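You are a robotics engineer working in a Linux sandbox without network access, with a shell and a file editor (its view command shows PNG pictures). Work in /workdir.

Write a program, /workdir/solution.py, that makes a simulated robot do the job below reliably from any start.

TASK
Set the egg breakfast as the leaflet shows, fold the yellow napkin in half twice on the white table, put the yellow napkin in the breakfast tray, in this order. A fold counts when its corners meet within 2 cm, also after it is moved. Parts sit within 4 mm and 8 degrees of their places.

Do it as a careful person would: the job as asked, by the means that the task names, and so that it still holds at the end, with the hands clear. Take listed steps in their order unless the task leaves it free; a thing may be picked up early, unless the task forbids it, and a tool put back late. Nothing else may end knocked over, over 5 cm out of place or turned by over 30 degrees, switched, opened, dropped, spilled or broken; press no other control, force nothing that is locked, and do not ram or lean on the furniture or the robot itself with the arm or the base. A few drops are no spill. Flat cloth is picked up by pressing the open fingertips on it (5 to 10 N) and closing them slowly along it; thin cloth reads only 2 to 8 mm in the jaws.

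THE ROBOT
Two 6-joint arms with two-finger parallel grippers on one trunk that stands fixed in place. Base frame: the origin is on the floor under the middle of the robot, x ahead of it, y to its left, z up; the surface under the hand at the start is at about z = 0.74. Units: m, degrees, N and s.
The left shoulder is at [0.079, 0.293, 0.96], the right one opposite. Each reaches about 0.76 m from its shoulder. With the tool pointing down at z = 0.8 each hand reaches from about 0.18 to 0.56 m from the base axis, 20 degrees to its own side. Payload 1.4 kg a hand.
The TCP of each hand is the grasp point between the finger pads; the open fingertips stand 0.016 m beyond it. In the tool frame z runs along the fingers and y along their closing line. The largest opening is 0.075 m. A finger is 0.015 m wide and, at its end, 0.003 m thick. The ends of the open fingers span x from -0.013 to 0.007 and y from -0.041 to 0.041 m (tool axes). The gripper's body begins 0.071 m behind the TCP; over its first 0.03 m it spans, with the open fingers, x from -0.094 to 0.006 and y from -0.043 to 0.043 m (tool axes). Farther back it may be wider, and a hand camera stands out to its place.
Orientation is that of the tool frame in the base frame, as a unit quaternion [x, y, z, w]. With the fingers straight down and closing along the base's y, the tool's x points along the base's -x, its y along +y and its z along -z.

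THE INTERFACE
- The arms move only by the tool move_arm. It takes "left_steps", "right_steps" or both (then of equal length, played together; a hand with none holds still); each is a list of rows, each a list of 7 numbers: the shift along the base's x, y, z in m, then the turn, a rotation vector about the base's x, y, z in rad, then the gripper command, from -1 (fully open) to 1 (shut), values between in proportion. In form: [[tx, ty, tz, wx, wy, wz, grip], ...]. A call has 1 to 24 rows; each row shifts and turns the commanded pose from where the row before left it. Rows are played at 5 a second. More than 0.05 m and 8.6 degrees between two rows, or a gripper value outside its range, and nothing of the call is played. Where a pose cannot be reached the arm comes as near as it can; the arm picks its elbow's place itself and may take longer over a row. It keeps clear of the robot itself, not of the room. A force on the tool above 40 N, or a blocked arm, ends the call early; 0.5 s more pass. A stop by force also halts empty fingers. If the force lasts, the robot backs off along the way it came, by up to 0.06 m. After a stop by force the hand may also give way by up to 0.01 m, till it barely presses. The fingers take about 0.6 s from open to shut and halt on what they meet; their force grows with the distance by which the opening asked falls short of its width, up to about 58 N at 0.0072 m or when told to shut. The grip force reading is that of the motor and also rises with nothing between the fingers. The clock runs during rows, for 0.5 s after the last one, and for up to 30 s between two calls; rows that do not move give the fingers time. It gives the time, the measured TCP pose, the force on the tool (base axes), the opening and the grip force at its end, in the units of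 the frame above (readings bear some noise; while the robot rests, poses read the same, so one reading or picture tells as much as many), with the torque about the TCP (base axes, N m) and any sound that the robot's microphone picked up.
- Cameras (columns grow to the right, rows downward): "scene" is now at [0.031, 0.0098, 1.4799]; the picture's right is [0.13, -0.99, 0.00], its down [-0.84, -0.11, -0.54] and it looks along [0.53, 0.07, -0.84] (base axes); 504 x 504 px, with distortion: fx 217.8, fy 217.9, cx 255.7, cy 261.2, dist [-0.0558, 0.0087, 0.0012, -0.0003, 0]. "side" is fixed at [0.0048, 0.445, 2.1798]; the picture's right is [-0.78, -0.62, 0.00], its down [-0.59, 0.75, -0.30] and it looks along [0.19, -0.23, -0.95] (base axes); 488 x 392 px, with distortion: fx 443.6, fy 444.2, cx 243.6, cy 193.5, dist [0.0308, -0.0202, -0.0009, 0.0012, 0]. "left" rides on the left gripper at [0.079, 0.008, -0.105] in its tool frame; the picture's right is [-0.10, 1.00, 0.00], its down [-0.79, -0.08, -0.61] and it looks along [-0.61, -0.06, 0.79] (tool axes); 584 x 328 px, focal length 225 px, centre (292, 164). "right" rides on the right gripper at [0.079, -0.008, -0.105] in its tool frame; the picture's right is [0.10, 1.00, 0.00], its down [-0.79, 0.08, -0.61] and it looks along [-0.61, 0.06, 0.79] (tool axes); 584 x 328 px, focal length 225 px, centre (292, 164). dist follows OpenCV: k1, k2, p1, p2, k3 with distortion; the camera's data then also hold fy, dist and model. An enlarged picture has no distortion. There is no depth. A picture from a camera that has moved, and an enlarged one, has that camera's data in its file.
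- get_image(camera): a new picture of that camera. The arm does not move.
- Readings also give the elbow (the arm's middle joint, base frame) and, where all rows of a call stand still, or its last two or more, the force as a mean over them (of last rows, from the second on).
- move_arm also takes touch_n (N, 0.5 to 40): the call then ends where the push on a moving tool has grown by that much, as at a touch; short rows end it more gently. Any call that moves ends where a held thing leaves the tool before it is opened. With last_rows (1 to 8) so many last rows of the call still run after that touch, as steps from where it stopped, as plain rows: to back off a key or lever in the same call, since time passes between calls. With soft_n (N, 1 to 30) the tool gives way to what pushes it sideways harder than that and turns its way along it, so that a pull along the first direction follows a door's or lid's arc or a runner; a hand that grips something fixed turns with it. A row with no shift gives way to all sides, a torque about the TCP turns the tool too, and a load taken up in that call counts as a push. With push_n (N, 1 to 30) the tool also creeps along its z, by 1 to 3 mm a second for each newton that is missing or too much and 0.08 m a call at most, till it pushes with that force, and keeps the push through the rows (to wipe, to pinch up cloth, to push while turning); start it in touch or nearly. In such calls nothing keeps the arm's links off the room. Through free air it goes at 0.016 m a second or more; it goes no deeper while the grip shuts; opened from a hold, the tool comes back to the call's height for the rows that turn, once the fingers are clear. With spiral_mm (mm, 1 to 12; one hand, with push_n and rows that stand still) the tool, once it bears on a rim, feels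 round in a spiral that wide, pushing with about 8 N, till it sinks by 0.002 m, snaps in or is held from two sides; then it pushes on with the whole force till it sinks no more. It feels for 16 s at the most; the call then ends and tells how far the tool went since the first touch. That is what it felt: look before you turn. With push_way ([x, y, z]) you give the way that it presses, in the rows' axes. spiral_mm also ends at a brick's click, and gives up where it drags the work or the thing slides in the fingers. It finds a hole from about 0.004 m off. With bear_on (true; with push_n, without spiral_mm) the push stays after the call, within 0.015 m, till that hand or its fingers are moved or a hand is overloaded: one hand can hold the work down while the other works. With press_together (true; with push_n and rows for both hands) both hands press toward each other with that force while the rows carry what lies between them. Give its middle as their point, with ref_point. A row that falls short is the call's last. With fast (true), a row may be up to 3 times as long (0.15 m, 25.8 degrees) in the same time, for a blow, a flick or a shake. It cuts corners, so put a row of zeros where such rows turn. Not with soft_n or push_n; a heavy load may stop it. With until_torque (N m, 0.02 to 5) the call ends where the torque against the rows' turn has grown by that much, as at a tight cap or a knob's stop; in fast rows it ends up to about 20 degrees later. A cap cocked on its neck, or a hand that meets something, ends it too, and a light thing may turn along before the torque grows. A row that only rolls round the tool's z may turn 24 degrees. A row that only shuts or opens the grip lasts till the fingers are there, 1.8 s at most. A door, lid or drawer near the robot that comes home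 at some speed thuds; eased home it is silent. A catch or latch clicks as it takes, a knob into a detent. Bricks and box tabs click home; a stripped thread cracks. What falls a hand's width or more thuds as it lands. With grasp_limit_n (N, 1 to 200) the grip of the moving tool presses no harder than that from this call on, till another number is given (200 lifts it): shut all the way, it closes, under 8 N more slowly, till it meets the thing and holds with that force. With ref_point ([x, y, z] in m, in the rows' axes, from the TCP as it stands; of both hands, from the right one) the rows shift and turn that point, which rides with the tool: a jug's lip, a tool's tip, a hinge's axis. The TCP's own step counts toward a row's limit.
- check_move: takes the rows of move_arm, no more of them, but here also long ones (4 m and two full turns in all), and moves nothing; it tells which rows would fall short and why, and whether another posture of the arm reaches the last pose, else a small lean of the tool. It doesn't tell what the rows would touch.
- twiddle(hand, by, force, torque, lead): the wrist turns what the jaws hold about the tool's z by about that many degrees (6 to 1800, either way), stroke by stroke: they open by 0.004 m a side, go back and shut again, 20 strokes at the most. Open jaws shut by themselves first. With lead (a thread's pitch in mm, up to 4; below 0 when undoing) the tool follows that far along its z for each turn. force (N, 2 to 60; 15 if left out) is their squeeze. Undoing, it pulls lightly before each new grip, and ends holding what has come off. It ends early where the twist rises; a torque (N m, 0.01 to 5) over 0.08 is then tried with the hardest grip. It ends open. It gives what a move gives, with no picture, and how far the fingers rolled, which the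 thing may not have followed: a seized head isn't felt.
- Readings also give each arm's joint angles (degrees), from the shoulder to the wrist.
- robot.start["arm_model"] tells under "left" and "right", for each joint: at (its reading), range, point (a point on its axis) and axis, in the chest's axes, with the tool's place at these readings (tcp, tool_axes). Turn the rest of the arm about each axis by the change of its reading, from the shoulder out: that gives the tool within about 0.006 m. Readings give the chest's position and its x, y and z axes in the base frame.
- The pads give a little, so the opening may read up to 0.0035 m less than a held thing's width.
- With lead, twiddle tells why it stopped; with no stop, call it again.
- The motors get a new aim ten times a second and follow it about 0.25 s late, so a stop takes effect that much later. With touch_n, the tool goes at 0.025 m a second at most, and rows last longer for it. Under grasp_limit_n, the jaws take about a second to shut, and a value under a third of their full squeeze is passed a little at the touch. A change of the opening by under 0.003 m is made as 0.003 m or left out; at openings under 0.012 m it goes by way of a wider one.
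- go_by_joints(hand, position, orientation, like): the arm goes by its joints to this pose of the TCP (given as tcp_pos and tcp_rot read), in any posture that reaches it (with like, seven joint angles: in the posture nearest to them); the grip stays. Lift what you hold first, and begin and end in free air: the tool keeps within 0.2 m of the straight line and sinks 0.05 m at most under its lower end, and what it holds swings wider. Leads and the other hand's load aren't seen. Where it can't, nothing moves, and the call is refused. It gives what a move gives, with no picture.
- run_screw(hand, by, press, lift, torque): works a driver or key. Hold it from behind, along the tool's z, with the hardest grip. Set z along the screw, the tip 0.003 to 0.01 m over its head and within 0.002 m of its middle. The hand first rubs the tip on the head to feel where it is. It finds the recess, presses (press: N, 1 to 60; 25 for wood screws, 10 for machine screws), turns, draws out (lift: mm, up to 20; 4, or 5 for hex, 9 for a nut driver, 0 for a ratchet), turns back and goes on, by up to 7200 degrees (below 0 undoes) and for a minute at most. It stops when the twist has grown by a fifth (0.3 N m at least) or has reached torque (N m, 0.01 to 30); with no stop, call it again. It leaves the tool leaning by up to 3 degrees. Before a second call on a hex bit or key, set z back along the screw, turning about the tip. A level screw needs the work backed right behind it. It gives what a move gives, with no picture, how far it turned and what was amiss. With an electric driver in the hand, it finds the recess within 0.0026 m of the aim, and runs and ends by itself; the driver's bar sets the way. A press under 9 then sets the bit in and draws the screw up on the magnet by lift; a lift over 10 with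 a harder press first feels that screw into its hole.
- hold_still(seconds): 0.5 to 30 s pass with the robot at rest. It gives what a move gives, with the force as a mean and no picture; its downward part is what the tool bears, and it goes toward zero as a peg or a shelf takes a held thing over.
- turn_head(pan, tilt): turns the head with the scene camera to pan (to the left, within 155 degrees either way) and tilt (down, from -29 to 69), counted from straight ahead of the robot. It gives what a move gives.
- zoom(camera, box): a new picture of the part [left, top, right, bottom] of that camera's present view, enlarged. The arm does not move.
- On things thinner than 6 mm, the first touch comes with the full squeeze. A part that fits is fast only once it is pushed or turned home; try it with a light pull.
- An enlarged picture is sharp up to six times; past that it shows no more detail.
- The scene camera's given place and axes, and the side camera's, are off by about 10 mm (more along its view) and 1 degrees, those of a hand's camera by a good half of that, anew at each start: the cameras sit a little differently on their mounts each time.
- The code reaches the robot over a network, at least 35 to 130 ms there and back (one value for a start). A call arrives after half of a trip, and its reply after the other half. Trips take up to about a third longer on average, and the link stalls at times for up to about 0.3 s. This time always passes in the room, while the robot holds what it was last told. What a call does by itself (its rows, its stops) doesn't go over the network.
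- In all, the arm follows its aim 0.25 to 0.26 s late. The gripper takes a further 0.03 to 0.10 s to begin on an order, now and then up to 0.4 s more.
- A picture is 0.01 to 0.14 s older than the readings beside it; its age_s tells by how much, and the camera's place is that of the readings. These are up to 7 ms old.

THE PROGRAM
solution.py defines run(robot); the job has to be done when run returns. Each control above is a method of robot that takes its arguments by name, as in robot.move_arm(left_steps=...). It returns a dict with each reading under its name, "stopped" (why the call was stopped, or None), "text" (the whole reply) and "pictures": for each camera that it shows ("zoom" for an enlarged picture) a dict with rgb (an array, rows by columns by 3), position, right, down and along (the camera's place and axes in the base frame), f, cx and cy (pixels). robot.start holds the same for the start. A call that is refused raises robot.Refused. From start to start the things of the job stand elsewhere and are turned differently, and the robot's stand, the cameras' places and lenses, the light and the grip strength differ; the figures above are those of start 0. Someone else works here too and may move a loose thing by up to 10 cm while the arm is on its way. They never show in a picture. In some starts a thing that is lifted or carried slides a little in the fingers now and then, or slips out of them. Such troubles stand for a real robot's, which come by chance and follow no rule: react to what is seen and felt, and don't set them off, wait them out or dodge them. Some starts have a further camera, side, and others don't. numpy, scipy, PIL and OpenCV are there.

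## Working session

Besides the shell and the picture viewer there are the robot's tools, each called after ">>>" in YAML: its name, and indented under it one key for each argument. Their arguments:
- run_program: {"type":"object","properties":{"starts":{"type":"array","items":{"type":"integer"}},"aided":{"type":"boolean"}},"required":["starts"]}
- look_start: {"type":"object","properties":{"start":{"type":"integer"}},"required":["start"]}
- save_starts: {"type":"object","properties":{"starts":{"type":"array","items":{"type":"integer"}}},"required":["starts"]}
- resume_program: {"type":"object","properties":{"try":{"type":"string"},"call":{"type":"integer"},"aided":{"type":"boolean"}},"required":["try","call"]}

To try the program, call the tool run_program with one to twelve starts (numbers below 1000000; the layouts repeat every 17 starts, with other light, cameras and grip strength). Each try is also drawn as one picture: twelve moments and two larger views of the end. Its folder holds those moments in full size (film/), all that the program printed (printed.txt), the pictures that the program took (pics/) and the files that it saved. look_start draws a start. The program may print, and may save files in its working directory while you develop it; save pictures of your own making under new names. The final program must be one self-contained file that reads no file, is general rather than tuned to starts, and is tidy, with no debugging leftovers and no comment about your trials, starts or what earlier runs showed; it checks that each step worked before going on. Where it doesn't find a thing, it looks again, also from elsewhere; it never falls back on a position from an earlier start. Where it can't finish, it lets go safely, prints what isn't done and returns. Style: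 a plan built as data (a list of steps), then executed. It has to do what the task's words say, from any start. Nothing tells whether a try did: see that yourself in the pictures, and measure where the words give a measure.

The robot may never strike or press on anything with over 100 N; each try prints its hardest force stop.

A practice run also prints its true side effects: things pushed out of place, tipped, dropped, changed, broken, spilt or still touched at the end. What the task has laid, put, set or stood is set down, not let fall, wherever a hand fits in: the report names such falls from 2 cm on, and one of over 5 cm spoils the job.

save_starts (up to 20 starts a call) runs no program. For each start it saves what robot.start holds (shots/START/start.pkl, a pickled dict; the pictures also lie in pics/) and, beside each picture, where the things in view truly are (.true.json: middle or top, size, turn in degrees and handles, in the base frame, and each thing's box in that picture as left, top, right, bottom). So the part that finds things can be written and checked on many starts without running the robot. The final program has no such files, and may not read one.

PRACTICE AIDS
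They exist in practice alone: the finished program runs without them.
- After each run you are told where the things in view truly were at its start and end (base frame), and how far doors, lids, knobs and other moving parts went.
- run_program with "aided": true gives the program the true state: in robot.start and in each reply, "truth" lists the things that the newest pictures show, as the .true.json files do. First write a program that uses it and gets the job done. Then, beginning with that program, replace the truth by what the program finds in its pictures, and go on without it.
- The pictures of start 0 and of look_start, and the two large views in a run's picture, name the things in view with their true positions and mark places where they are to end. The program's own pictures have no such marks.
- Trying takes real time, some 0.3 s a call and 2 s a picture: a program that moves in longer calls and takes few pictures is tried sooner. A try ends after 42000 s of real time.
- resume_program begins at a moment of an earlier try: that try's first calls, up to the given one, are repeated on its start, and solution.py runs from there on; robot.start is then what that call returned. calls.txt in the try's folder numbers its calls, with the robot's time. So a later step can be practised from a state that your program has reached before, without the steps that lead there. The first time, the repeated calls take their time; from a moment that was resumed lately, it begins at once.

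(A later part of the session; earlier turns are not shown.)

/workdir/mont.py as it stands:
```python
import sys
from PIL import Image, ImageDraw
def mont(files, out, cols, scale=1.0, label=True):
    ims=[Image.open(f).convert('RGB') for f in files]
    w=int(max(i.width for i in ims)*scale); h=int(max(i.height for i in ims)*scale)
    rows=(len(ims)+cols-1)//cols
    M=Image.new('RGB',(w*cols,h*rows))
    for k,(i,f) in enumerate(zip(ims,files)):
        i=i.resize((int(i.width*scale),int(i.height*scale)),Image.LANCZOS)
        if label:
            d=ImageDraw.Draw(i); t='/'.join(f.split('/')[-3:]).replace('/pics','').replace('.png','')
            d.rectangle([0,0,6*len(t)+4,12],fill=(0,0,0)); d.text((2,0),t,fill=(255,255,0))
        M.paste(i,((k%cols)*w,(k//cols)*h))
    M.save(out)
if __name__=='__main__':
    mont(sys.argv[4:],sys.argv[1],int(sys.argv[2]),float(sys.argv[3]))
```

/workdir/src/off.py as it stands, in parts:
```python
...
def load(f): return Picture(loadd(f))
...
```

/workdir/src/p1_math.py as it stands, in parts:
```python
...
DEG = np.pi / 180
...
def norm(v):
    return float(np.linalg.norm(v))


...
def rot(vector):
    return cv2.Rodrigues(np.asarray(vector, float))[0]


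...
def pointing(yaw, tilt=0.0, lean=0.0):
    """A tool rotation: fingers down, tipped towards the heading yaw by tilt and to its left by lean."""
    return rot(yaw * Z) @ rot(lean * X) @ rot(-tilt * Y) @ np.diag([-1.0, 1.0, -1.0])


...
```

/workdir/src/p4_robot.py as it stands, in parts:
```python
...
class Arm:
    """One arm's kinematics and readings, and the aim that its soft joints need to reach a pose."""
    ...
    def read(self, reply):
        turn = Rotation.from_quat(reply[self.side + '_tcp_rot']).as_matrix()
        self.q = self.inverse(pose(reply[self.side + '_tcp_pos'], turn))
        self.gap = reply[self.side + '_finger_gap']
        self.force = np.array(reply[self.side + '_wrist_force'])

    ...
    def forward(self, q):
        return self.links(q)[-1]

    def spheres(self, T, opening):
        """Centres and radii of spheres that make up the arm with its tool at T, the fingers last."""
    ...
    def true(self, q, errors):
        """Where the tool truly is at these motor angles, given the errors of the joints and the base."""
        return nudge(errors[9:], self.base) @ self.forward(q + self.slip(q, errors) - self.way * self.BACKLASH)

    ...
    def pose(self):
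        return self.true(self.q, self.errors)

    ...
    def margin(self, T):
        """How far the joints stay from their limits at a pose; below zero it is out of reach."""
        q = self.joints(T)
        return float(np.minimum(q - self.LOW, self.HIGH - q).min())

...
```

View /workdir/tmp/m.png

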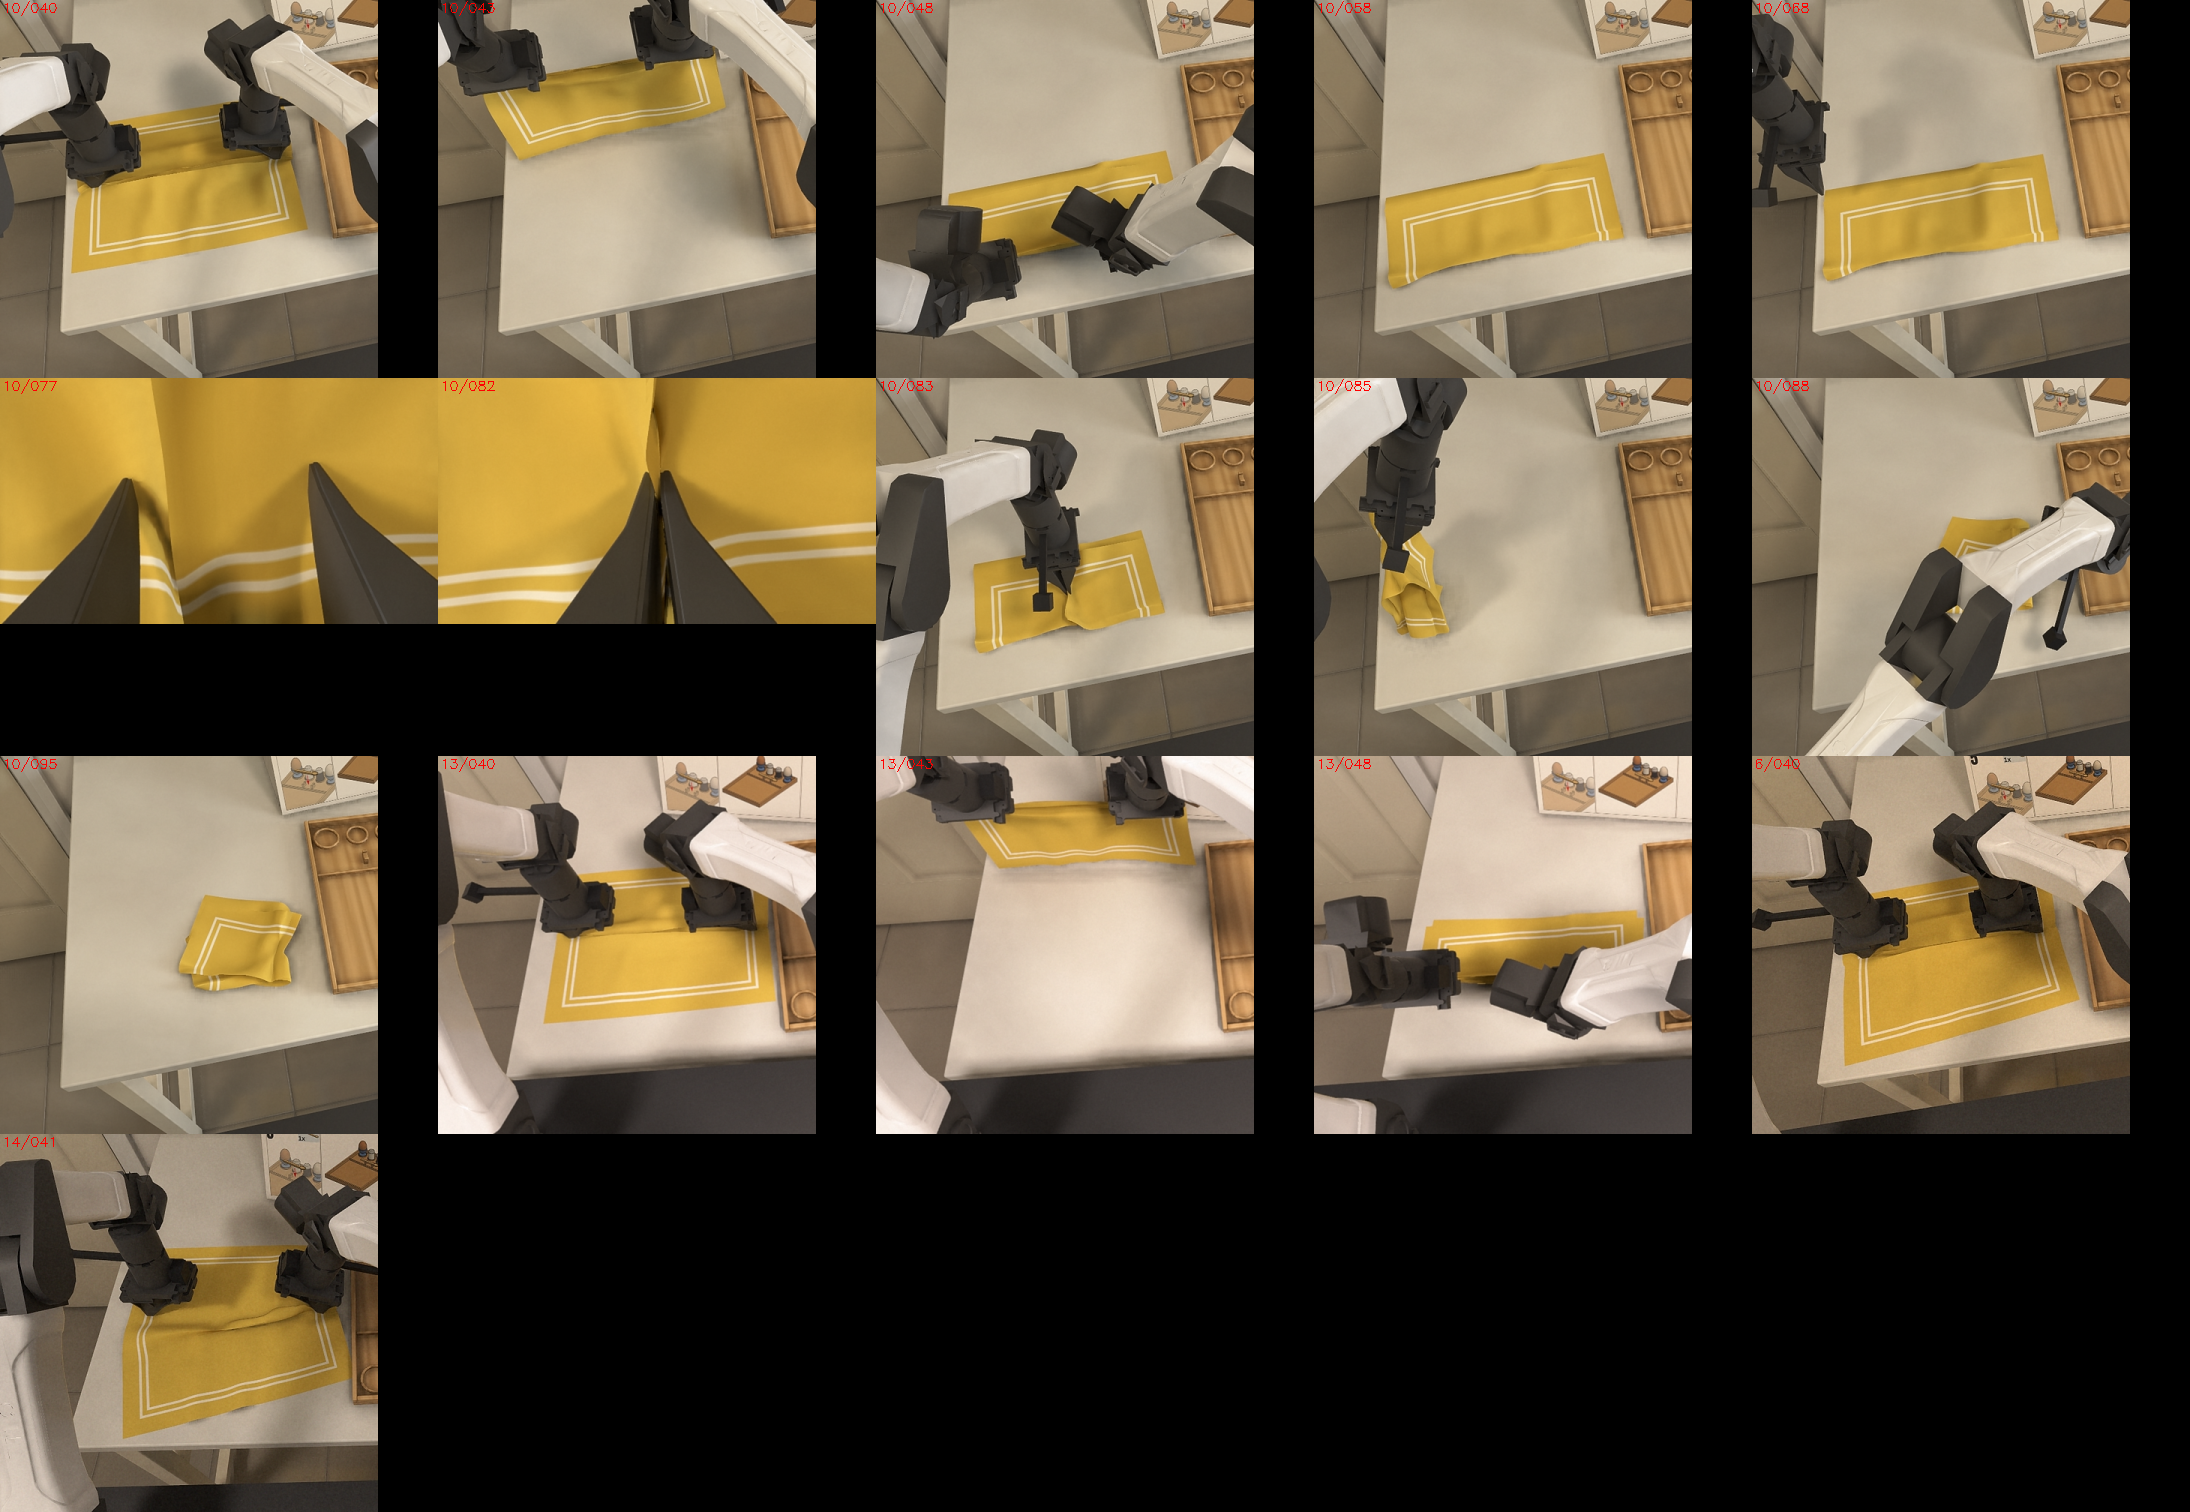

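```bash
cd /workdir
cat > tmp/feas2.py <<'E'
exec(open('src/off.py').read())
st=pickle.load(open('shots/0/start.pkl','rb')); L,R=Arm('left',st),Arm('right',st)
def flat(h,p,roll,cam):
    # tool pointing at heading h, pitched down p, closing line in the vertical plane (+roll); cam=+1: camera on the left of the heading
    return pointing(h*DEG,(90-p)*DEG)@rot((cam*90+roll)*DEG*Z)
for cam in (1,-1):
    print(cam,flat(0,0,0,cam)[:,0])
def table(a,P,hs,cam,ps=(0,10,20,30,40,50,60)):
    out=[]
    for h in hs:
        ok=[p for p in ps if a.margin(pose(P,flat(h,p,0,cam)))>4*DEG]
        out.append(f'{h}:{ok[0] if ok else "-"}' + (f'..{ok[-1]}' if ok and ok[-1]!=ps[-1] else ''))
    return ' '.join(out)
print('L at left edge (least pitch for each heading)')
for y in (.31,.41,.51):
  for x in (.25,.3,.35,.42,.5,.6):
    print(y,x,'cam+',table(L,[x,y+.01,.74],(-135,-110,-90,-70,-45,-20,0),1),' | cam-',table(L,[x,y+.01,.74],(-135,-110,-90,-70,-45,-20,0),-1))
print('R at near edge')
for x in (.196,.246,.296):
  for y in (-.03,.06,.16,.25):
    print(x,y,'cam+',table(R,[x,y,.74],(0,30,60,90,110),1),' | cam-',table(R,[x,y,.74],(0,30,60,90,110),-1))
print('R placing')
for x in (.4,.46,.52):
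  for y in (-.03,.06,.16):
    print(x,y,'cam+',table(R,[x,y,.75],(30,60,90,110,135),1),' | cam-',table(R,[x,y,.75],(30,60,90,110,135),-1))
print('L near edge')
for x in (.196,.246,.296):
  for y in (0,.1,.2,.3):
    print(x,y,'cam+',table(L,[x,y,.74],(0,-30,-60,-90,-110),1),' | cam-',table(L,[x,y,.74],(0,-30,-60,-90,-110),-1))
E
python3 tmp/feas2.py
```

```text
1 [-0.  1. -0.]
-1 [-0. -1. -0.]
L at left edge (least pitch for each heading)
0.31 0.25 cam+ -135:30 -110:20..30 -90:10..20 -70:0..10 -45:0..0 -20:- 0:-  | cam- -135:30 -110:20 -90:10 -70:10 -45:0 -20:10..10 0:-
0.31 0.3 cam+ -135:30 -110:20..30 -90:10..20 -70:0..10 -45:- -20:- 0:-  | cam- -135:40 -110:30 -90:20 -70:10 -45:10 -20:60 0:-
0.31 0.35 cam+ -135:40..50 -110:- -90:- -70:- -45:- -20:- 0:60  | cam- -135:50 -110:40 -90:20 -70:10 -45:10 -20:30 0:60
0.31 0.42 cam+ -135:- -110:- -90:- -70:- -45:- -20:40 0:40  | cam- -135:60 -110:50 -90:30 -70:10 -45:10 -20:30 0:40
0.31 0.5 cam+ -135:- -110:- -90:- -70:- -45:- -20:30 0:30  | cam- -135:- -110:- -90:50 -70:10 -45:10 -20:20 0:30
0.31 0.6 cam+ -135:- -110:- -90:- -70:- -45:10..10 -20:20 0:20  | cam- -135:- -110:- -90:- -70:- -45:0 -20:10 0:20
0.41 0.25 cam+ -135:40 -110:30 -90:20..40 -70:10..20 -45:0..10 -20:0..0 0:-  | cam- -135:40 -110:40 -90:30 -70:20 -45:10 -20:10 0:20
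0.41 0.3 cam+ -135:40 -110:40..50 -90:30..30 -70:- -45:0..0 -20:- 0:-  | cam- -135:50 -110:40 -90:30 -70:20 -45:10 -20:10 0:40
0.41 0.35 cam+ -135:50 -110:40..40 -90:- -70:- -45:- -20:- 0:60  | cam- -135:50 -110:50 -90:40 -70:20 -45:10 -20:20 0:30
0.41 0.42 cam+ -135:60 -110:- -90:- -70:- -45:- -20:- 0:40  | cam- -135:- -110:60 -90:50 -70:30 -45:10 -20:20 0:30
0.41 0.5 cam+ -135:- -110:- -90:- -70:- -45:- -20:20..20 0:30  | cam- -135:- -110:- -90:- -70:40 -45:10 -20:10 0:20
0.41 0.6 cam+ -135:- -110:- -90:- -70:- -45:- -20:10..20 0:20  | cam- -135:- -110:- -90:- -70:- -45:0..50 -20:0 0:10
0.51 0.25 cam+ -135:50 -110:50 -90:40..50 -70:30..30 -45:- -20:- 0:-  | cam- -135:50 -110:50 -90:50 -70:40 -45:20 -20:10 0:10
0.51 0.3 cam+ -135:60 -110:50 -90:40..40 -70:- -45:10..10 -20:- 0:-  | cam- -135:60 -110:60 -90:50 -70:40 -45:20 -20:10 0:20
0.51 0.35 cam+ -135:60 -110:60 -90:- -70:- -45:- -20:- 0:-  | cam- -135:60 -110:60 -90:60 -70:40 -45:20 -20:10 0:20
0.51 0.42 cam+ -135:- -110:- -90:- -70:- -45:- -20:- 0:-  | cam- -135:- -110:- -90:- -70:50 -45:20 -20:10 0:20
0.51 0.5 cam+ -135:- -110:- -90:- -70:- -45:- -20:10..10 0:20..40  | cam- -135:- -110:- -90:- -70:- -45:10 -20:10 0:10
0.51 0.6 cam+ -135:- -110:- -90:- -70:- -45:- -20:10..10 0:10  | cam- -135:- -110:- -90:- -70:- -45:- -20:0..50 0:0
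R at near edge
0.196 -0.03 cam+ 0:- 30:- 60:60 90:30 110:10  | cam- 0:10 30:20 60:60 90:- 110:-
0.196 0.06 cam+ 0:- 30:- 60:40 90:30 110:20  | cam- 0:10 30:20 60:30 90:40 110:-
0.196 0.16 cam+ 0:- 30:- 60:30 90:20 110:10  | cam- 0:20 30:10 60:20 90:30 110:20..20
0.196 0.25 cam+ 0:- 30:10..10 60:20 90:10 110:0  | cam- 0:- 30:0 60:10 90:20 110:10..20
0.246 -0.03 cam+ 0:- 30:- 60:40 90:20 110:10  | cam- 0:10 30:30 60:50 90:- 110:-
0.246 0.06 cam+ 0:- 30:- 60:40 90:20 110:10  | cam- 0:10 30:20 60:30 90:30..30 110:-
0.246 0.16 cam+ 0:- 30:20..20 60:20 90:20 110:10  | cam- 0:10 30:10 60:20 90:20 110:-
0.246 0.25 cam+ 0:- 30:10..10 60:10 90:10 110:0  | cam- 0:- 30:0 60:10 90:10 110:10..20
0.296 -0.03 cam+ 0:- 30:40 60:40 90:20 110:10  | cam- 0:10 30:30 60:40 90:- 110:-
0.296 0.06 cam+ 0:- 30:30..40 60:30 90:20 110:10  | cam- 0:10 30:20 60:30 90:- 110:-
0.296 0.16 cam+ 0:- 30:20..20 60:20 90:10 110:0  | cam- 0:10 30:10 60:20 90:20..40 110:10..10
0.296 0.25 cam+ 0:- 30:10..20 60:10 90:0 110:0..50  | cam- 0:- 30:0..50 60:10 90:10 110:0..10
R placing
0.4 -0.03 cam+ 30:30 60:20 90:10 110:10 135:50  | cam- 30:30 60:30 90:- 110:- 135:-
0.4 0.06 cam+ 30:20 60:20 90:10 110:10 135:-  | cam- 30:20 60:20 90:- 110:- 135:-
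0.4 0.16 cam+ 30:10 60:10 90:0 110:0..40 135:-  | cam- 30:10 60:10 90:10..20 110:0..0 135:-
0.46 -0.03 cam+ 30:30 60:20 90:0 110:30 135:-  | cam- 30:20 60:20..40 90:- 110:- 135:-
0.46 0.06 cam+ 30:20 60:10 90:0 110:10..10 135:-  | cam- 30:10 60:20 90:10..10 110:- 135:-
0.46 0.16 cam+ 30:10 60:0 90:0..40 110:- 135:-  | cam- 30:0 60:10 90:0..10 110:0..0 135:-
0.52 -0.03 cam+ 30:20 60:10 90:0 110:- 135:-  | cam- 30:20 60:20..30 90:- 110:- 135:-
0.52 0.06 cam+ 30:10 60:0 90:0..40 110:- 135:-  | cam- 30:10 60:10 90:0..10 110:- 135:-
0.52 0.16 cam+ 30:0 60:0..50 90:- 110:- 135:-  | cam- 30:0..50 60:0 90:0..10 110:0..0 135:-
L near edge
0.196 0 cam+ 0:10 -30:20 -60:40 -90:50 -110:-  | cam- 0:- -30:- -60:50 -90:30 -110:10
0.196 0.1 cam+ 0:10 -30:60 -60:- -90:- -110:0..0  | cam- 0:0..0 -30:- -60:- -90:20 -110:10
0.196 0.2 cam+ 0:0..20 -30:- -60:0..0 -90:0..10 -110:0..20  | cam- 0:0..10 -30:- -60:10..10 -90:0 -110:10
0.196 0.3 cam+ 0:0..10 -30:0..20 -60:0..20 -90:0..30 -110:0..40  | cam- 0:0..10 -30:0..20 -60:0 -90:10 -110:10
0.246 0 cam+ 0:10 -30:30 -60:40 -90:- -110:-  | cam- 0:- -30:- -60:40 -90:20 -110:10
0.246 0.1 cam+ 0:10 -30:60 -60:- -90:- -110:0..0  | cam- 0:- -30:- -60:60 -90:10 -110:10
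0.246 0.2 cam+ 0:- -30:- -60:- -90:0..0 -110:0..10  | cam- 0:- -30:- -60:10..10 -90:10 -110:10
0.246 0.3 cam+ 0:- -30:- -60:0..10 -90:0..20 -110:10..30  | cam- 0:- -30:10..10 -60:0 -90:10 -110:20
0.296 0 cam+ 0:10 -30:30 -60:40 -90:- -110:-  | cam- 0:- -30:40 -60:40 -90:20 -110:10
0.296 0.1 cam+ 0:20 -30:50 -60:60 -90:- -110:-  | cam- 0:- -30:60 -60:40 -90:10 -110:10
0.296 0.2 cam+ 0:60 -30:- -60:- -90:0..0 -110:10..10  | cam- 0:- -30:- -60:20 -90:10 -110:20
0.296 0.3 cam+ 0:- -30:- -60:0..0 -90:10..10 -110:20..20  | cam- 0:- -30:60 -60:10 -90:20 -110:30
```

View /workdir/runs/014_start13/film.png

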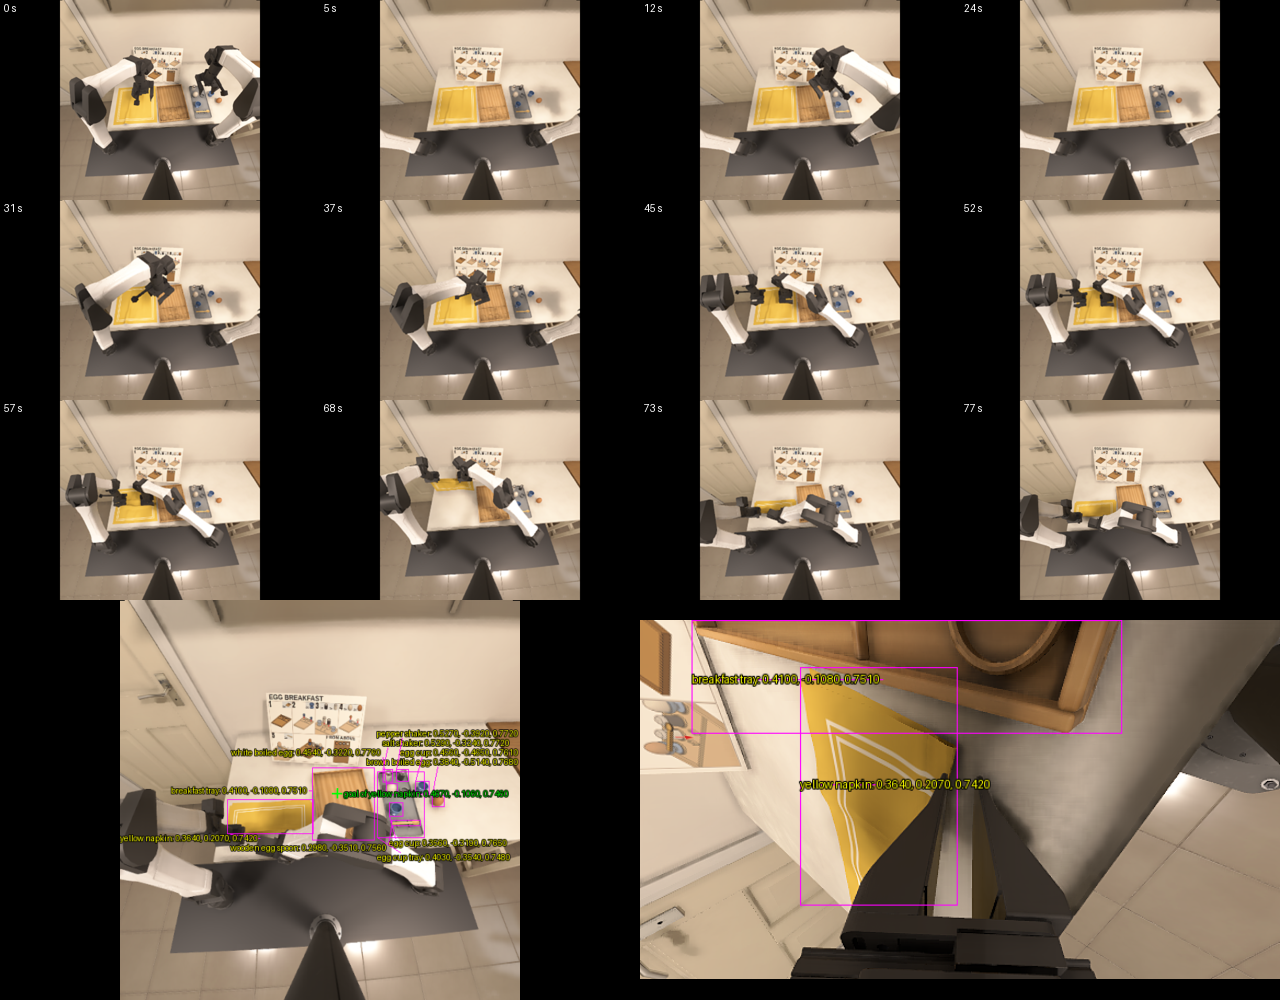

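```bash
cd /workdir && python3 - <<'E'
import json,pickle,numpy as np
tr=json.load(open('shots/13/pics/000_scene.true.json')); tr=tr if isinstance(tr,list) else tr['things']
print([t for t in tr if t['name']=='white table'])
exec(open('src/off.py').read())
st=pickle.load(open('shots/0/start.pkl','rb')); L,R=Arm('left',st),Arm('right',st)
for run,s,k in (('014',13,41),('012',15,33),('012',6,37)):
    r=pickle.load(open(f'runs/{run}_start{s}/log.pkl','rb'))[k][2]
    for a in (L,R): a.read(r)
    (A,ra),(B,rb)=[a.spheres(a.forward(a.q),.01) for a in (L,R)]
    D=np.linalg.norm(A[:,None]-B,axis=2)-ra[:,None]-rb; i,j=np.unravel_index(D.argmin(),D.shape)
    d=np.hypot(B[:,0],B[:,1])-rb; m=d.argmin()
    d2=np.linalg.norm(B[8:]-R.base,axis=1)-rb[8:]; 
    print(run,s,'apart',round(D.min()*1e3),i,j,'pole',round(d[m]*1e3),m,B[m].round(3),'q',np.degrees(R.q).round(),'own base',round(d2.min()*1e3),d2.argmin()+8)
E
python3 mont.py tmp/m.png 3 1 runs/013_start8/pics/035_zoom.png runs/013_start8/pics/036_zoom.png start0/pics/000_side.png $(ls runs/014_start10/pics/*left.png | tail -2) $(ls runs/014_start10/pics/*right.png | tail -1)
```

```text
[{'name': 'white table', 'top': [0.546, -0.29, 0.74], 'size': [1.4, 0.68], 'yaw': 90.0}]
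014 13 apart 83 28 15 pole 85 7 [ 0.13 -0.02  1.12] q [ 75.  47.  99.  24. -33. -17.] own base 289 8
012 15 apart 21 6 15 pole 142 17 [0.14 0.07 0.88] q [ 57.  35. 120. -19.  19.  70.] own base 256 8
012 6 apart 51 12 15 pole 171 17 [ 0.18 -0.06  0.84] q [ 38.  33. 141. -39.  26.  58.] own base 202 12
```

View /workdir/tmp/m.png

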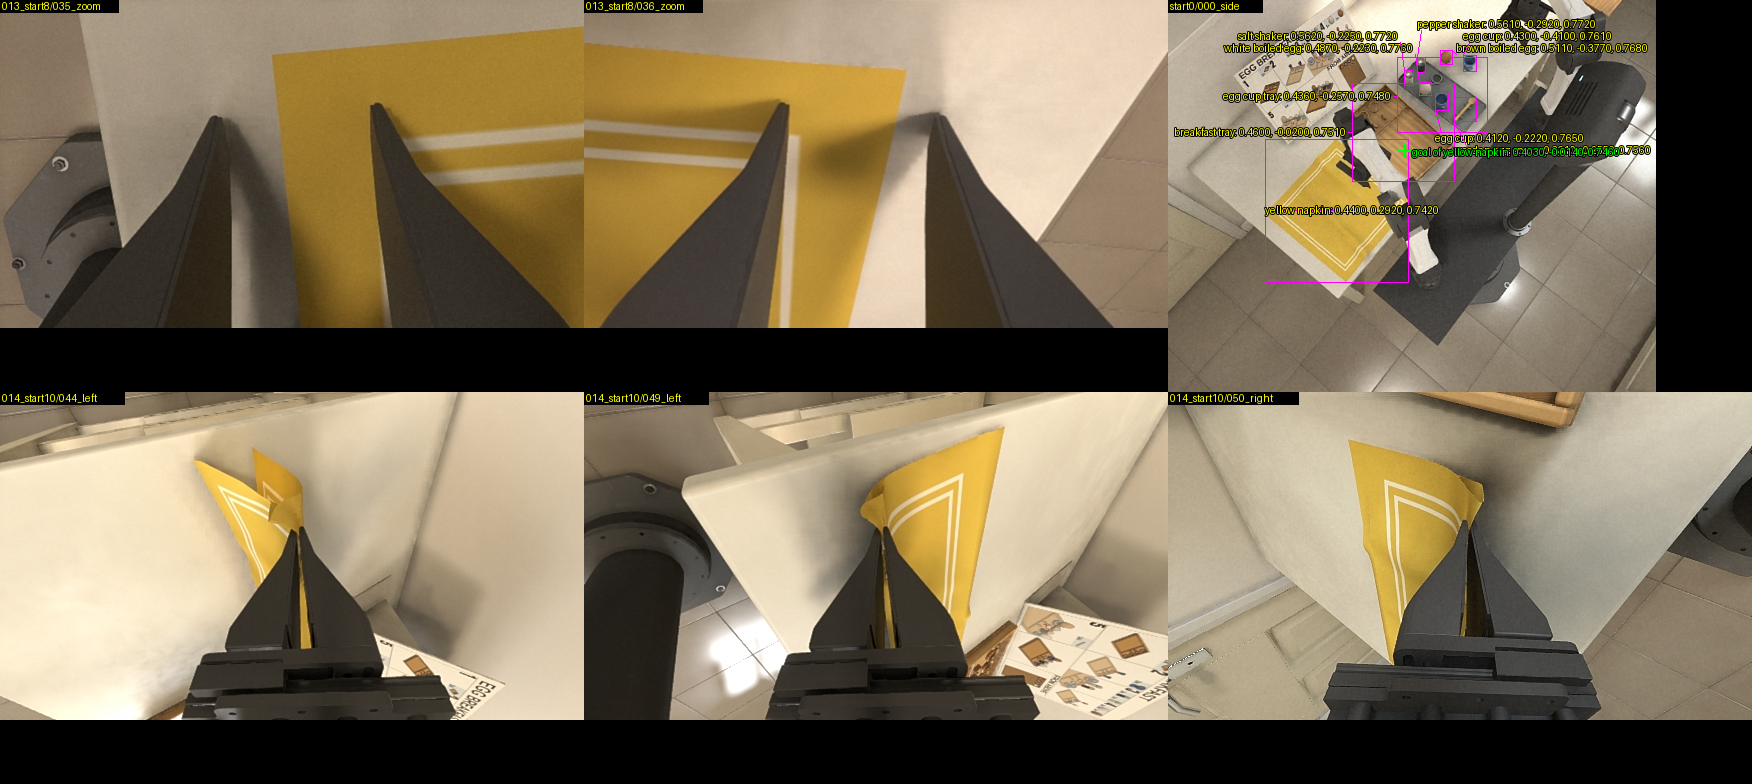

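```bash
cd /workdir && ls -la . src tmp | head -150 && wc -l src/*.py
```

```text
.:
total 100
drwxr-xr-x  8 agent agent  4096 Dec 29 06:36 .
drwxr-xr-x 22 root  root   4096 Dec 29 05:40 ..
-rwxr-xr-x  1 agent agent   220 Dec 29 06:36 build.sh
-rw-r--r--  1 agent agent   794 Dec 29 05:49 mont.py
drwxr-xr-x  2 agent agent  4096 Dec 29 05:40 pics
drwxr-xr-x 44 agent agent  4096 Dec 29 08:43 runs
drwxr-xr-x 19 agent agent  4096 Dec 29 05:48 shots
-rw-r--r--  1 agent agent 51712 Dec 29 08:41 solution.py
drwxr-xr-x  2 agent agent  4096 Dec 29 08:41 src
drwxr-xr-x  3 agent agent  4096 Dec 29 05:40 start0
drwxr-xr-x  2 agent agent  4096 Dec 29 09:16 tmp

src:
total 136
drwxr-xr-x 2 agent agent  4096 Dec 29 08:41 .
drwxr-xr-x 8 agent agent  4096 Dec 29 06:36 ..
-rw-r--r-- 1 agent agent  2235 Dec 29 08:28 dev.py
-rw-r--r-- 1 agent agent  1525 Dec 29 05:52 e1.py
-rw-r--r-- 1 agent agent  1127 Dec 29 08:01 e10.py
-rw-r--r-- 1 agent agent  3380 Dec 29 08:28 e11.py
-rw-r--r-- 1 agent agent  2741 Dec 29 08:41 e12.py
-rw-r--r-- 1 agent agent   969 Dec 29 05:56 e2.py
-rw-r--r-- 1 agent agent  1628 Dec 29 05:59 e3.py
-rw-r--r-- 1 agent agent  1243 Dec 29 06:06 e4.py
-rw-r--r-- 1 agent agent  1512 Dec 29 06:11 e5.py
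-rw-r--r-- 1 agent agent  1096 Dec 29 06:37 e6.py
-rw-r--r-- 1 agent agent  1369 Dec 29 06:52 e7.py
-rw-r--r-- 1 agent agent  3413 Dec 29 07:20 e8.py
-rw-r--r-- 1 agent agent  2181 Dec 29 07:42 e9.py
-rw-r--r-- 1 agent agent  2639 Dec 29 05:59 exp_base.py
-rw-r--r-- 1 agent agent  1532 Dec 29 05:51 kin.py
-rw-r--r-- 1 agent agent  4901 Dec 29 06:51 off.py
-rw-r--r-- 1 agent agent  2767 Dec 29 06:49 p1_math.py
-rw-r--r-- 1 agent agent  7240 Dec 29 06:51 p2_vision.py
-rw-r--r-- 1 agent agent  7688 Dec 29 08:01 p3_shapes.py
-rw-r--r-- 1 agent agent 12494 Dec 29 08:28 p4_robot.py
-rw-r--r-- 1 agent agent  4845 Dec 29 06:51 p5_belief.py
-rw-r--r-- 1 agent agent  3884 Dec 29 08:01 p7_cell.py
-rw-r--r-- 1 agent agent  3857 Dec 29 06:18 vis0.py
-rw-r--r-- 1 agent agent  7818 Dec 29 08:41 x_cloth.py

tmp:
total 64240
drwxr-xr-x 2 agent agent     4096 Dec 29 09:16 .
drwxr-xr-x 8 agent agent     4096 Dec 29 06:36 ..
-rw-r--r-- 1 agent agent      654 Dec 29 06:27 a.py
-rw-r--r-- 1 agent agent      867 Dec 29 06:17 b.py
-rw-r--r-- 1 agent agent     2876 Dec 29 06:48 bat.py
-rw-r--r-- 1 agent agent     2682 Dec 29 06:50 bat2.py
-rw-r--r-- 1 agent agent      606 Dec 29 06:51 bat3.py
-rw-r--r-- 1 agent agent     2248 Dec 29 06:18 c.py
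-rw-r--r-- 1 agent agent    97084 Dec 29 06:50 cal.pkl
-rw-r--r-- 1 agent agent      602 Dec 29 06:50 close.pkl
-rw-r--r-- 1 agent agent      739 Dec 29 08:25 cor.py
-rw-r--r-- 1 agent agent     1036 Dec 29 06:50 ext.py
-rw-r--r-- 1 agent agent      597 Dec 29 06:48 ext2.py
-rw-r--r-- 1 agent agent     1535 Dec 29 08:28 fake.py
-rw-r--r-- 1 agent agent     1193 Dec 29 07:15 feas.py
-rw-r--r-- 1 agent agent     1485 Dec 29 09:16 feas2.py
-rw-r--r-- 1 agent agent     2374 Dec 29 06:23 fing.pkl
-rw-r--r-- 1 agent agent     4584 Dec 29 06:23 fing.py
-rw-r--r-- 1 agent agent      605 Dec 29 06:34 k.py
-rw-r--r-- 1 agent agent     1219 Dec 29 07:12 kp.py
-rwxr-xr-x 1 agent agent      224 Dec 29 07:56 lg.sh
-rw-r--r-- 1 agent agent    62536 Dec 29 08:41 log.pkl
-rw-r--r-- 1 agent agent     2259 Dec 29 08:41 log.txt
-rw-r--r-- 1 agent agent  1514815 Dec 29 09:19 m.png
-rw-r--r-- 1 agent agent  2683400 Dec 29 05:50 m2.png
-rw-r--r-- 1 agent agent     1576 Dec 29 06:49 sf.py
-rw-r--r-- 1 agent agent     1170 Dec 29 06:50 sf2.py
-rw-r--r-- 1 agent agent      676 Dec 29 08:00 sp.py
-rw-r--r-- 1 agent agent      901 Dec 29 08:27 tab.py
-rw-r--r-- 1 agent agent 61289370 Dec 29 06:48 traypics.pkl
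-rw-r--r-- 1 agent agent      350 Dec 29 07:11 v.py
-rw-r--r-- 1 agent agent      801 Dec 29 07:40 z.py
-rw-r--r-- 1 agent agent      484 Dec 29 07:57 zz.py
   34 src/dev.py
   25 src/e1.py
   21 src/e10.py
   51 src/e11.py
   38 src/e12.py
   22 src/e2.py
   31 src/e3.py
   23 src/e4.py
   23 src/e5.py
   22 src/e6.py
   22 src/e7.py
   52 src/e8.py
   34 src/e9.py
   52 src/exp_base.py
   32 src/kin.py
   78 src/off.py
  108 src/p1_math.py
  159 src/p2_vision.py
  146 src/p3_shapes.py
  241 src/p4_robot.py
   97 src/p5_belief.py
   91 src/p7_cell.py
   78 src/vis0.py
  120 src/x_cloth.py
 1600 total
```

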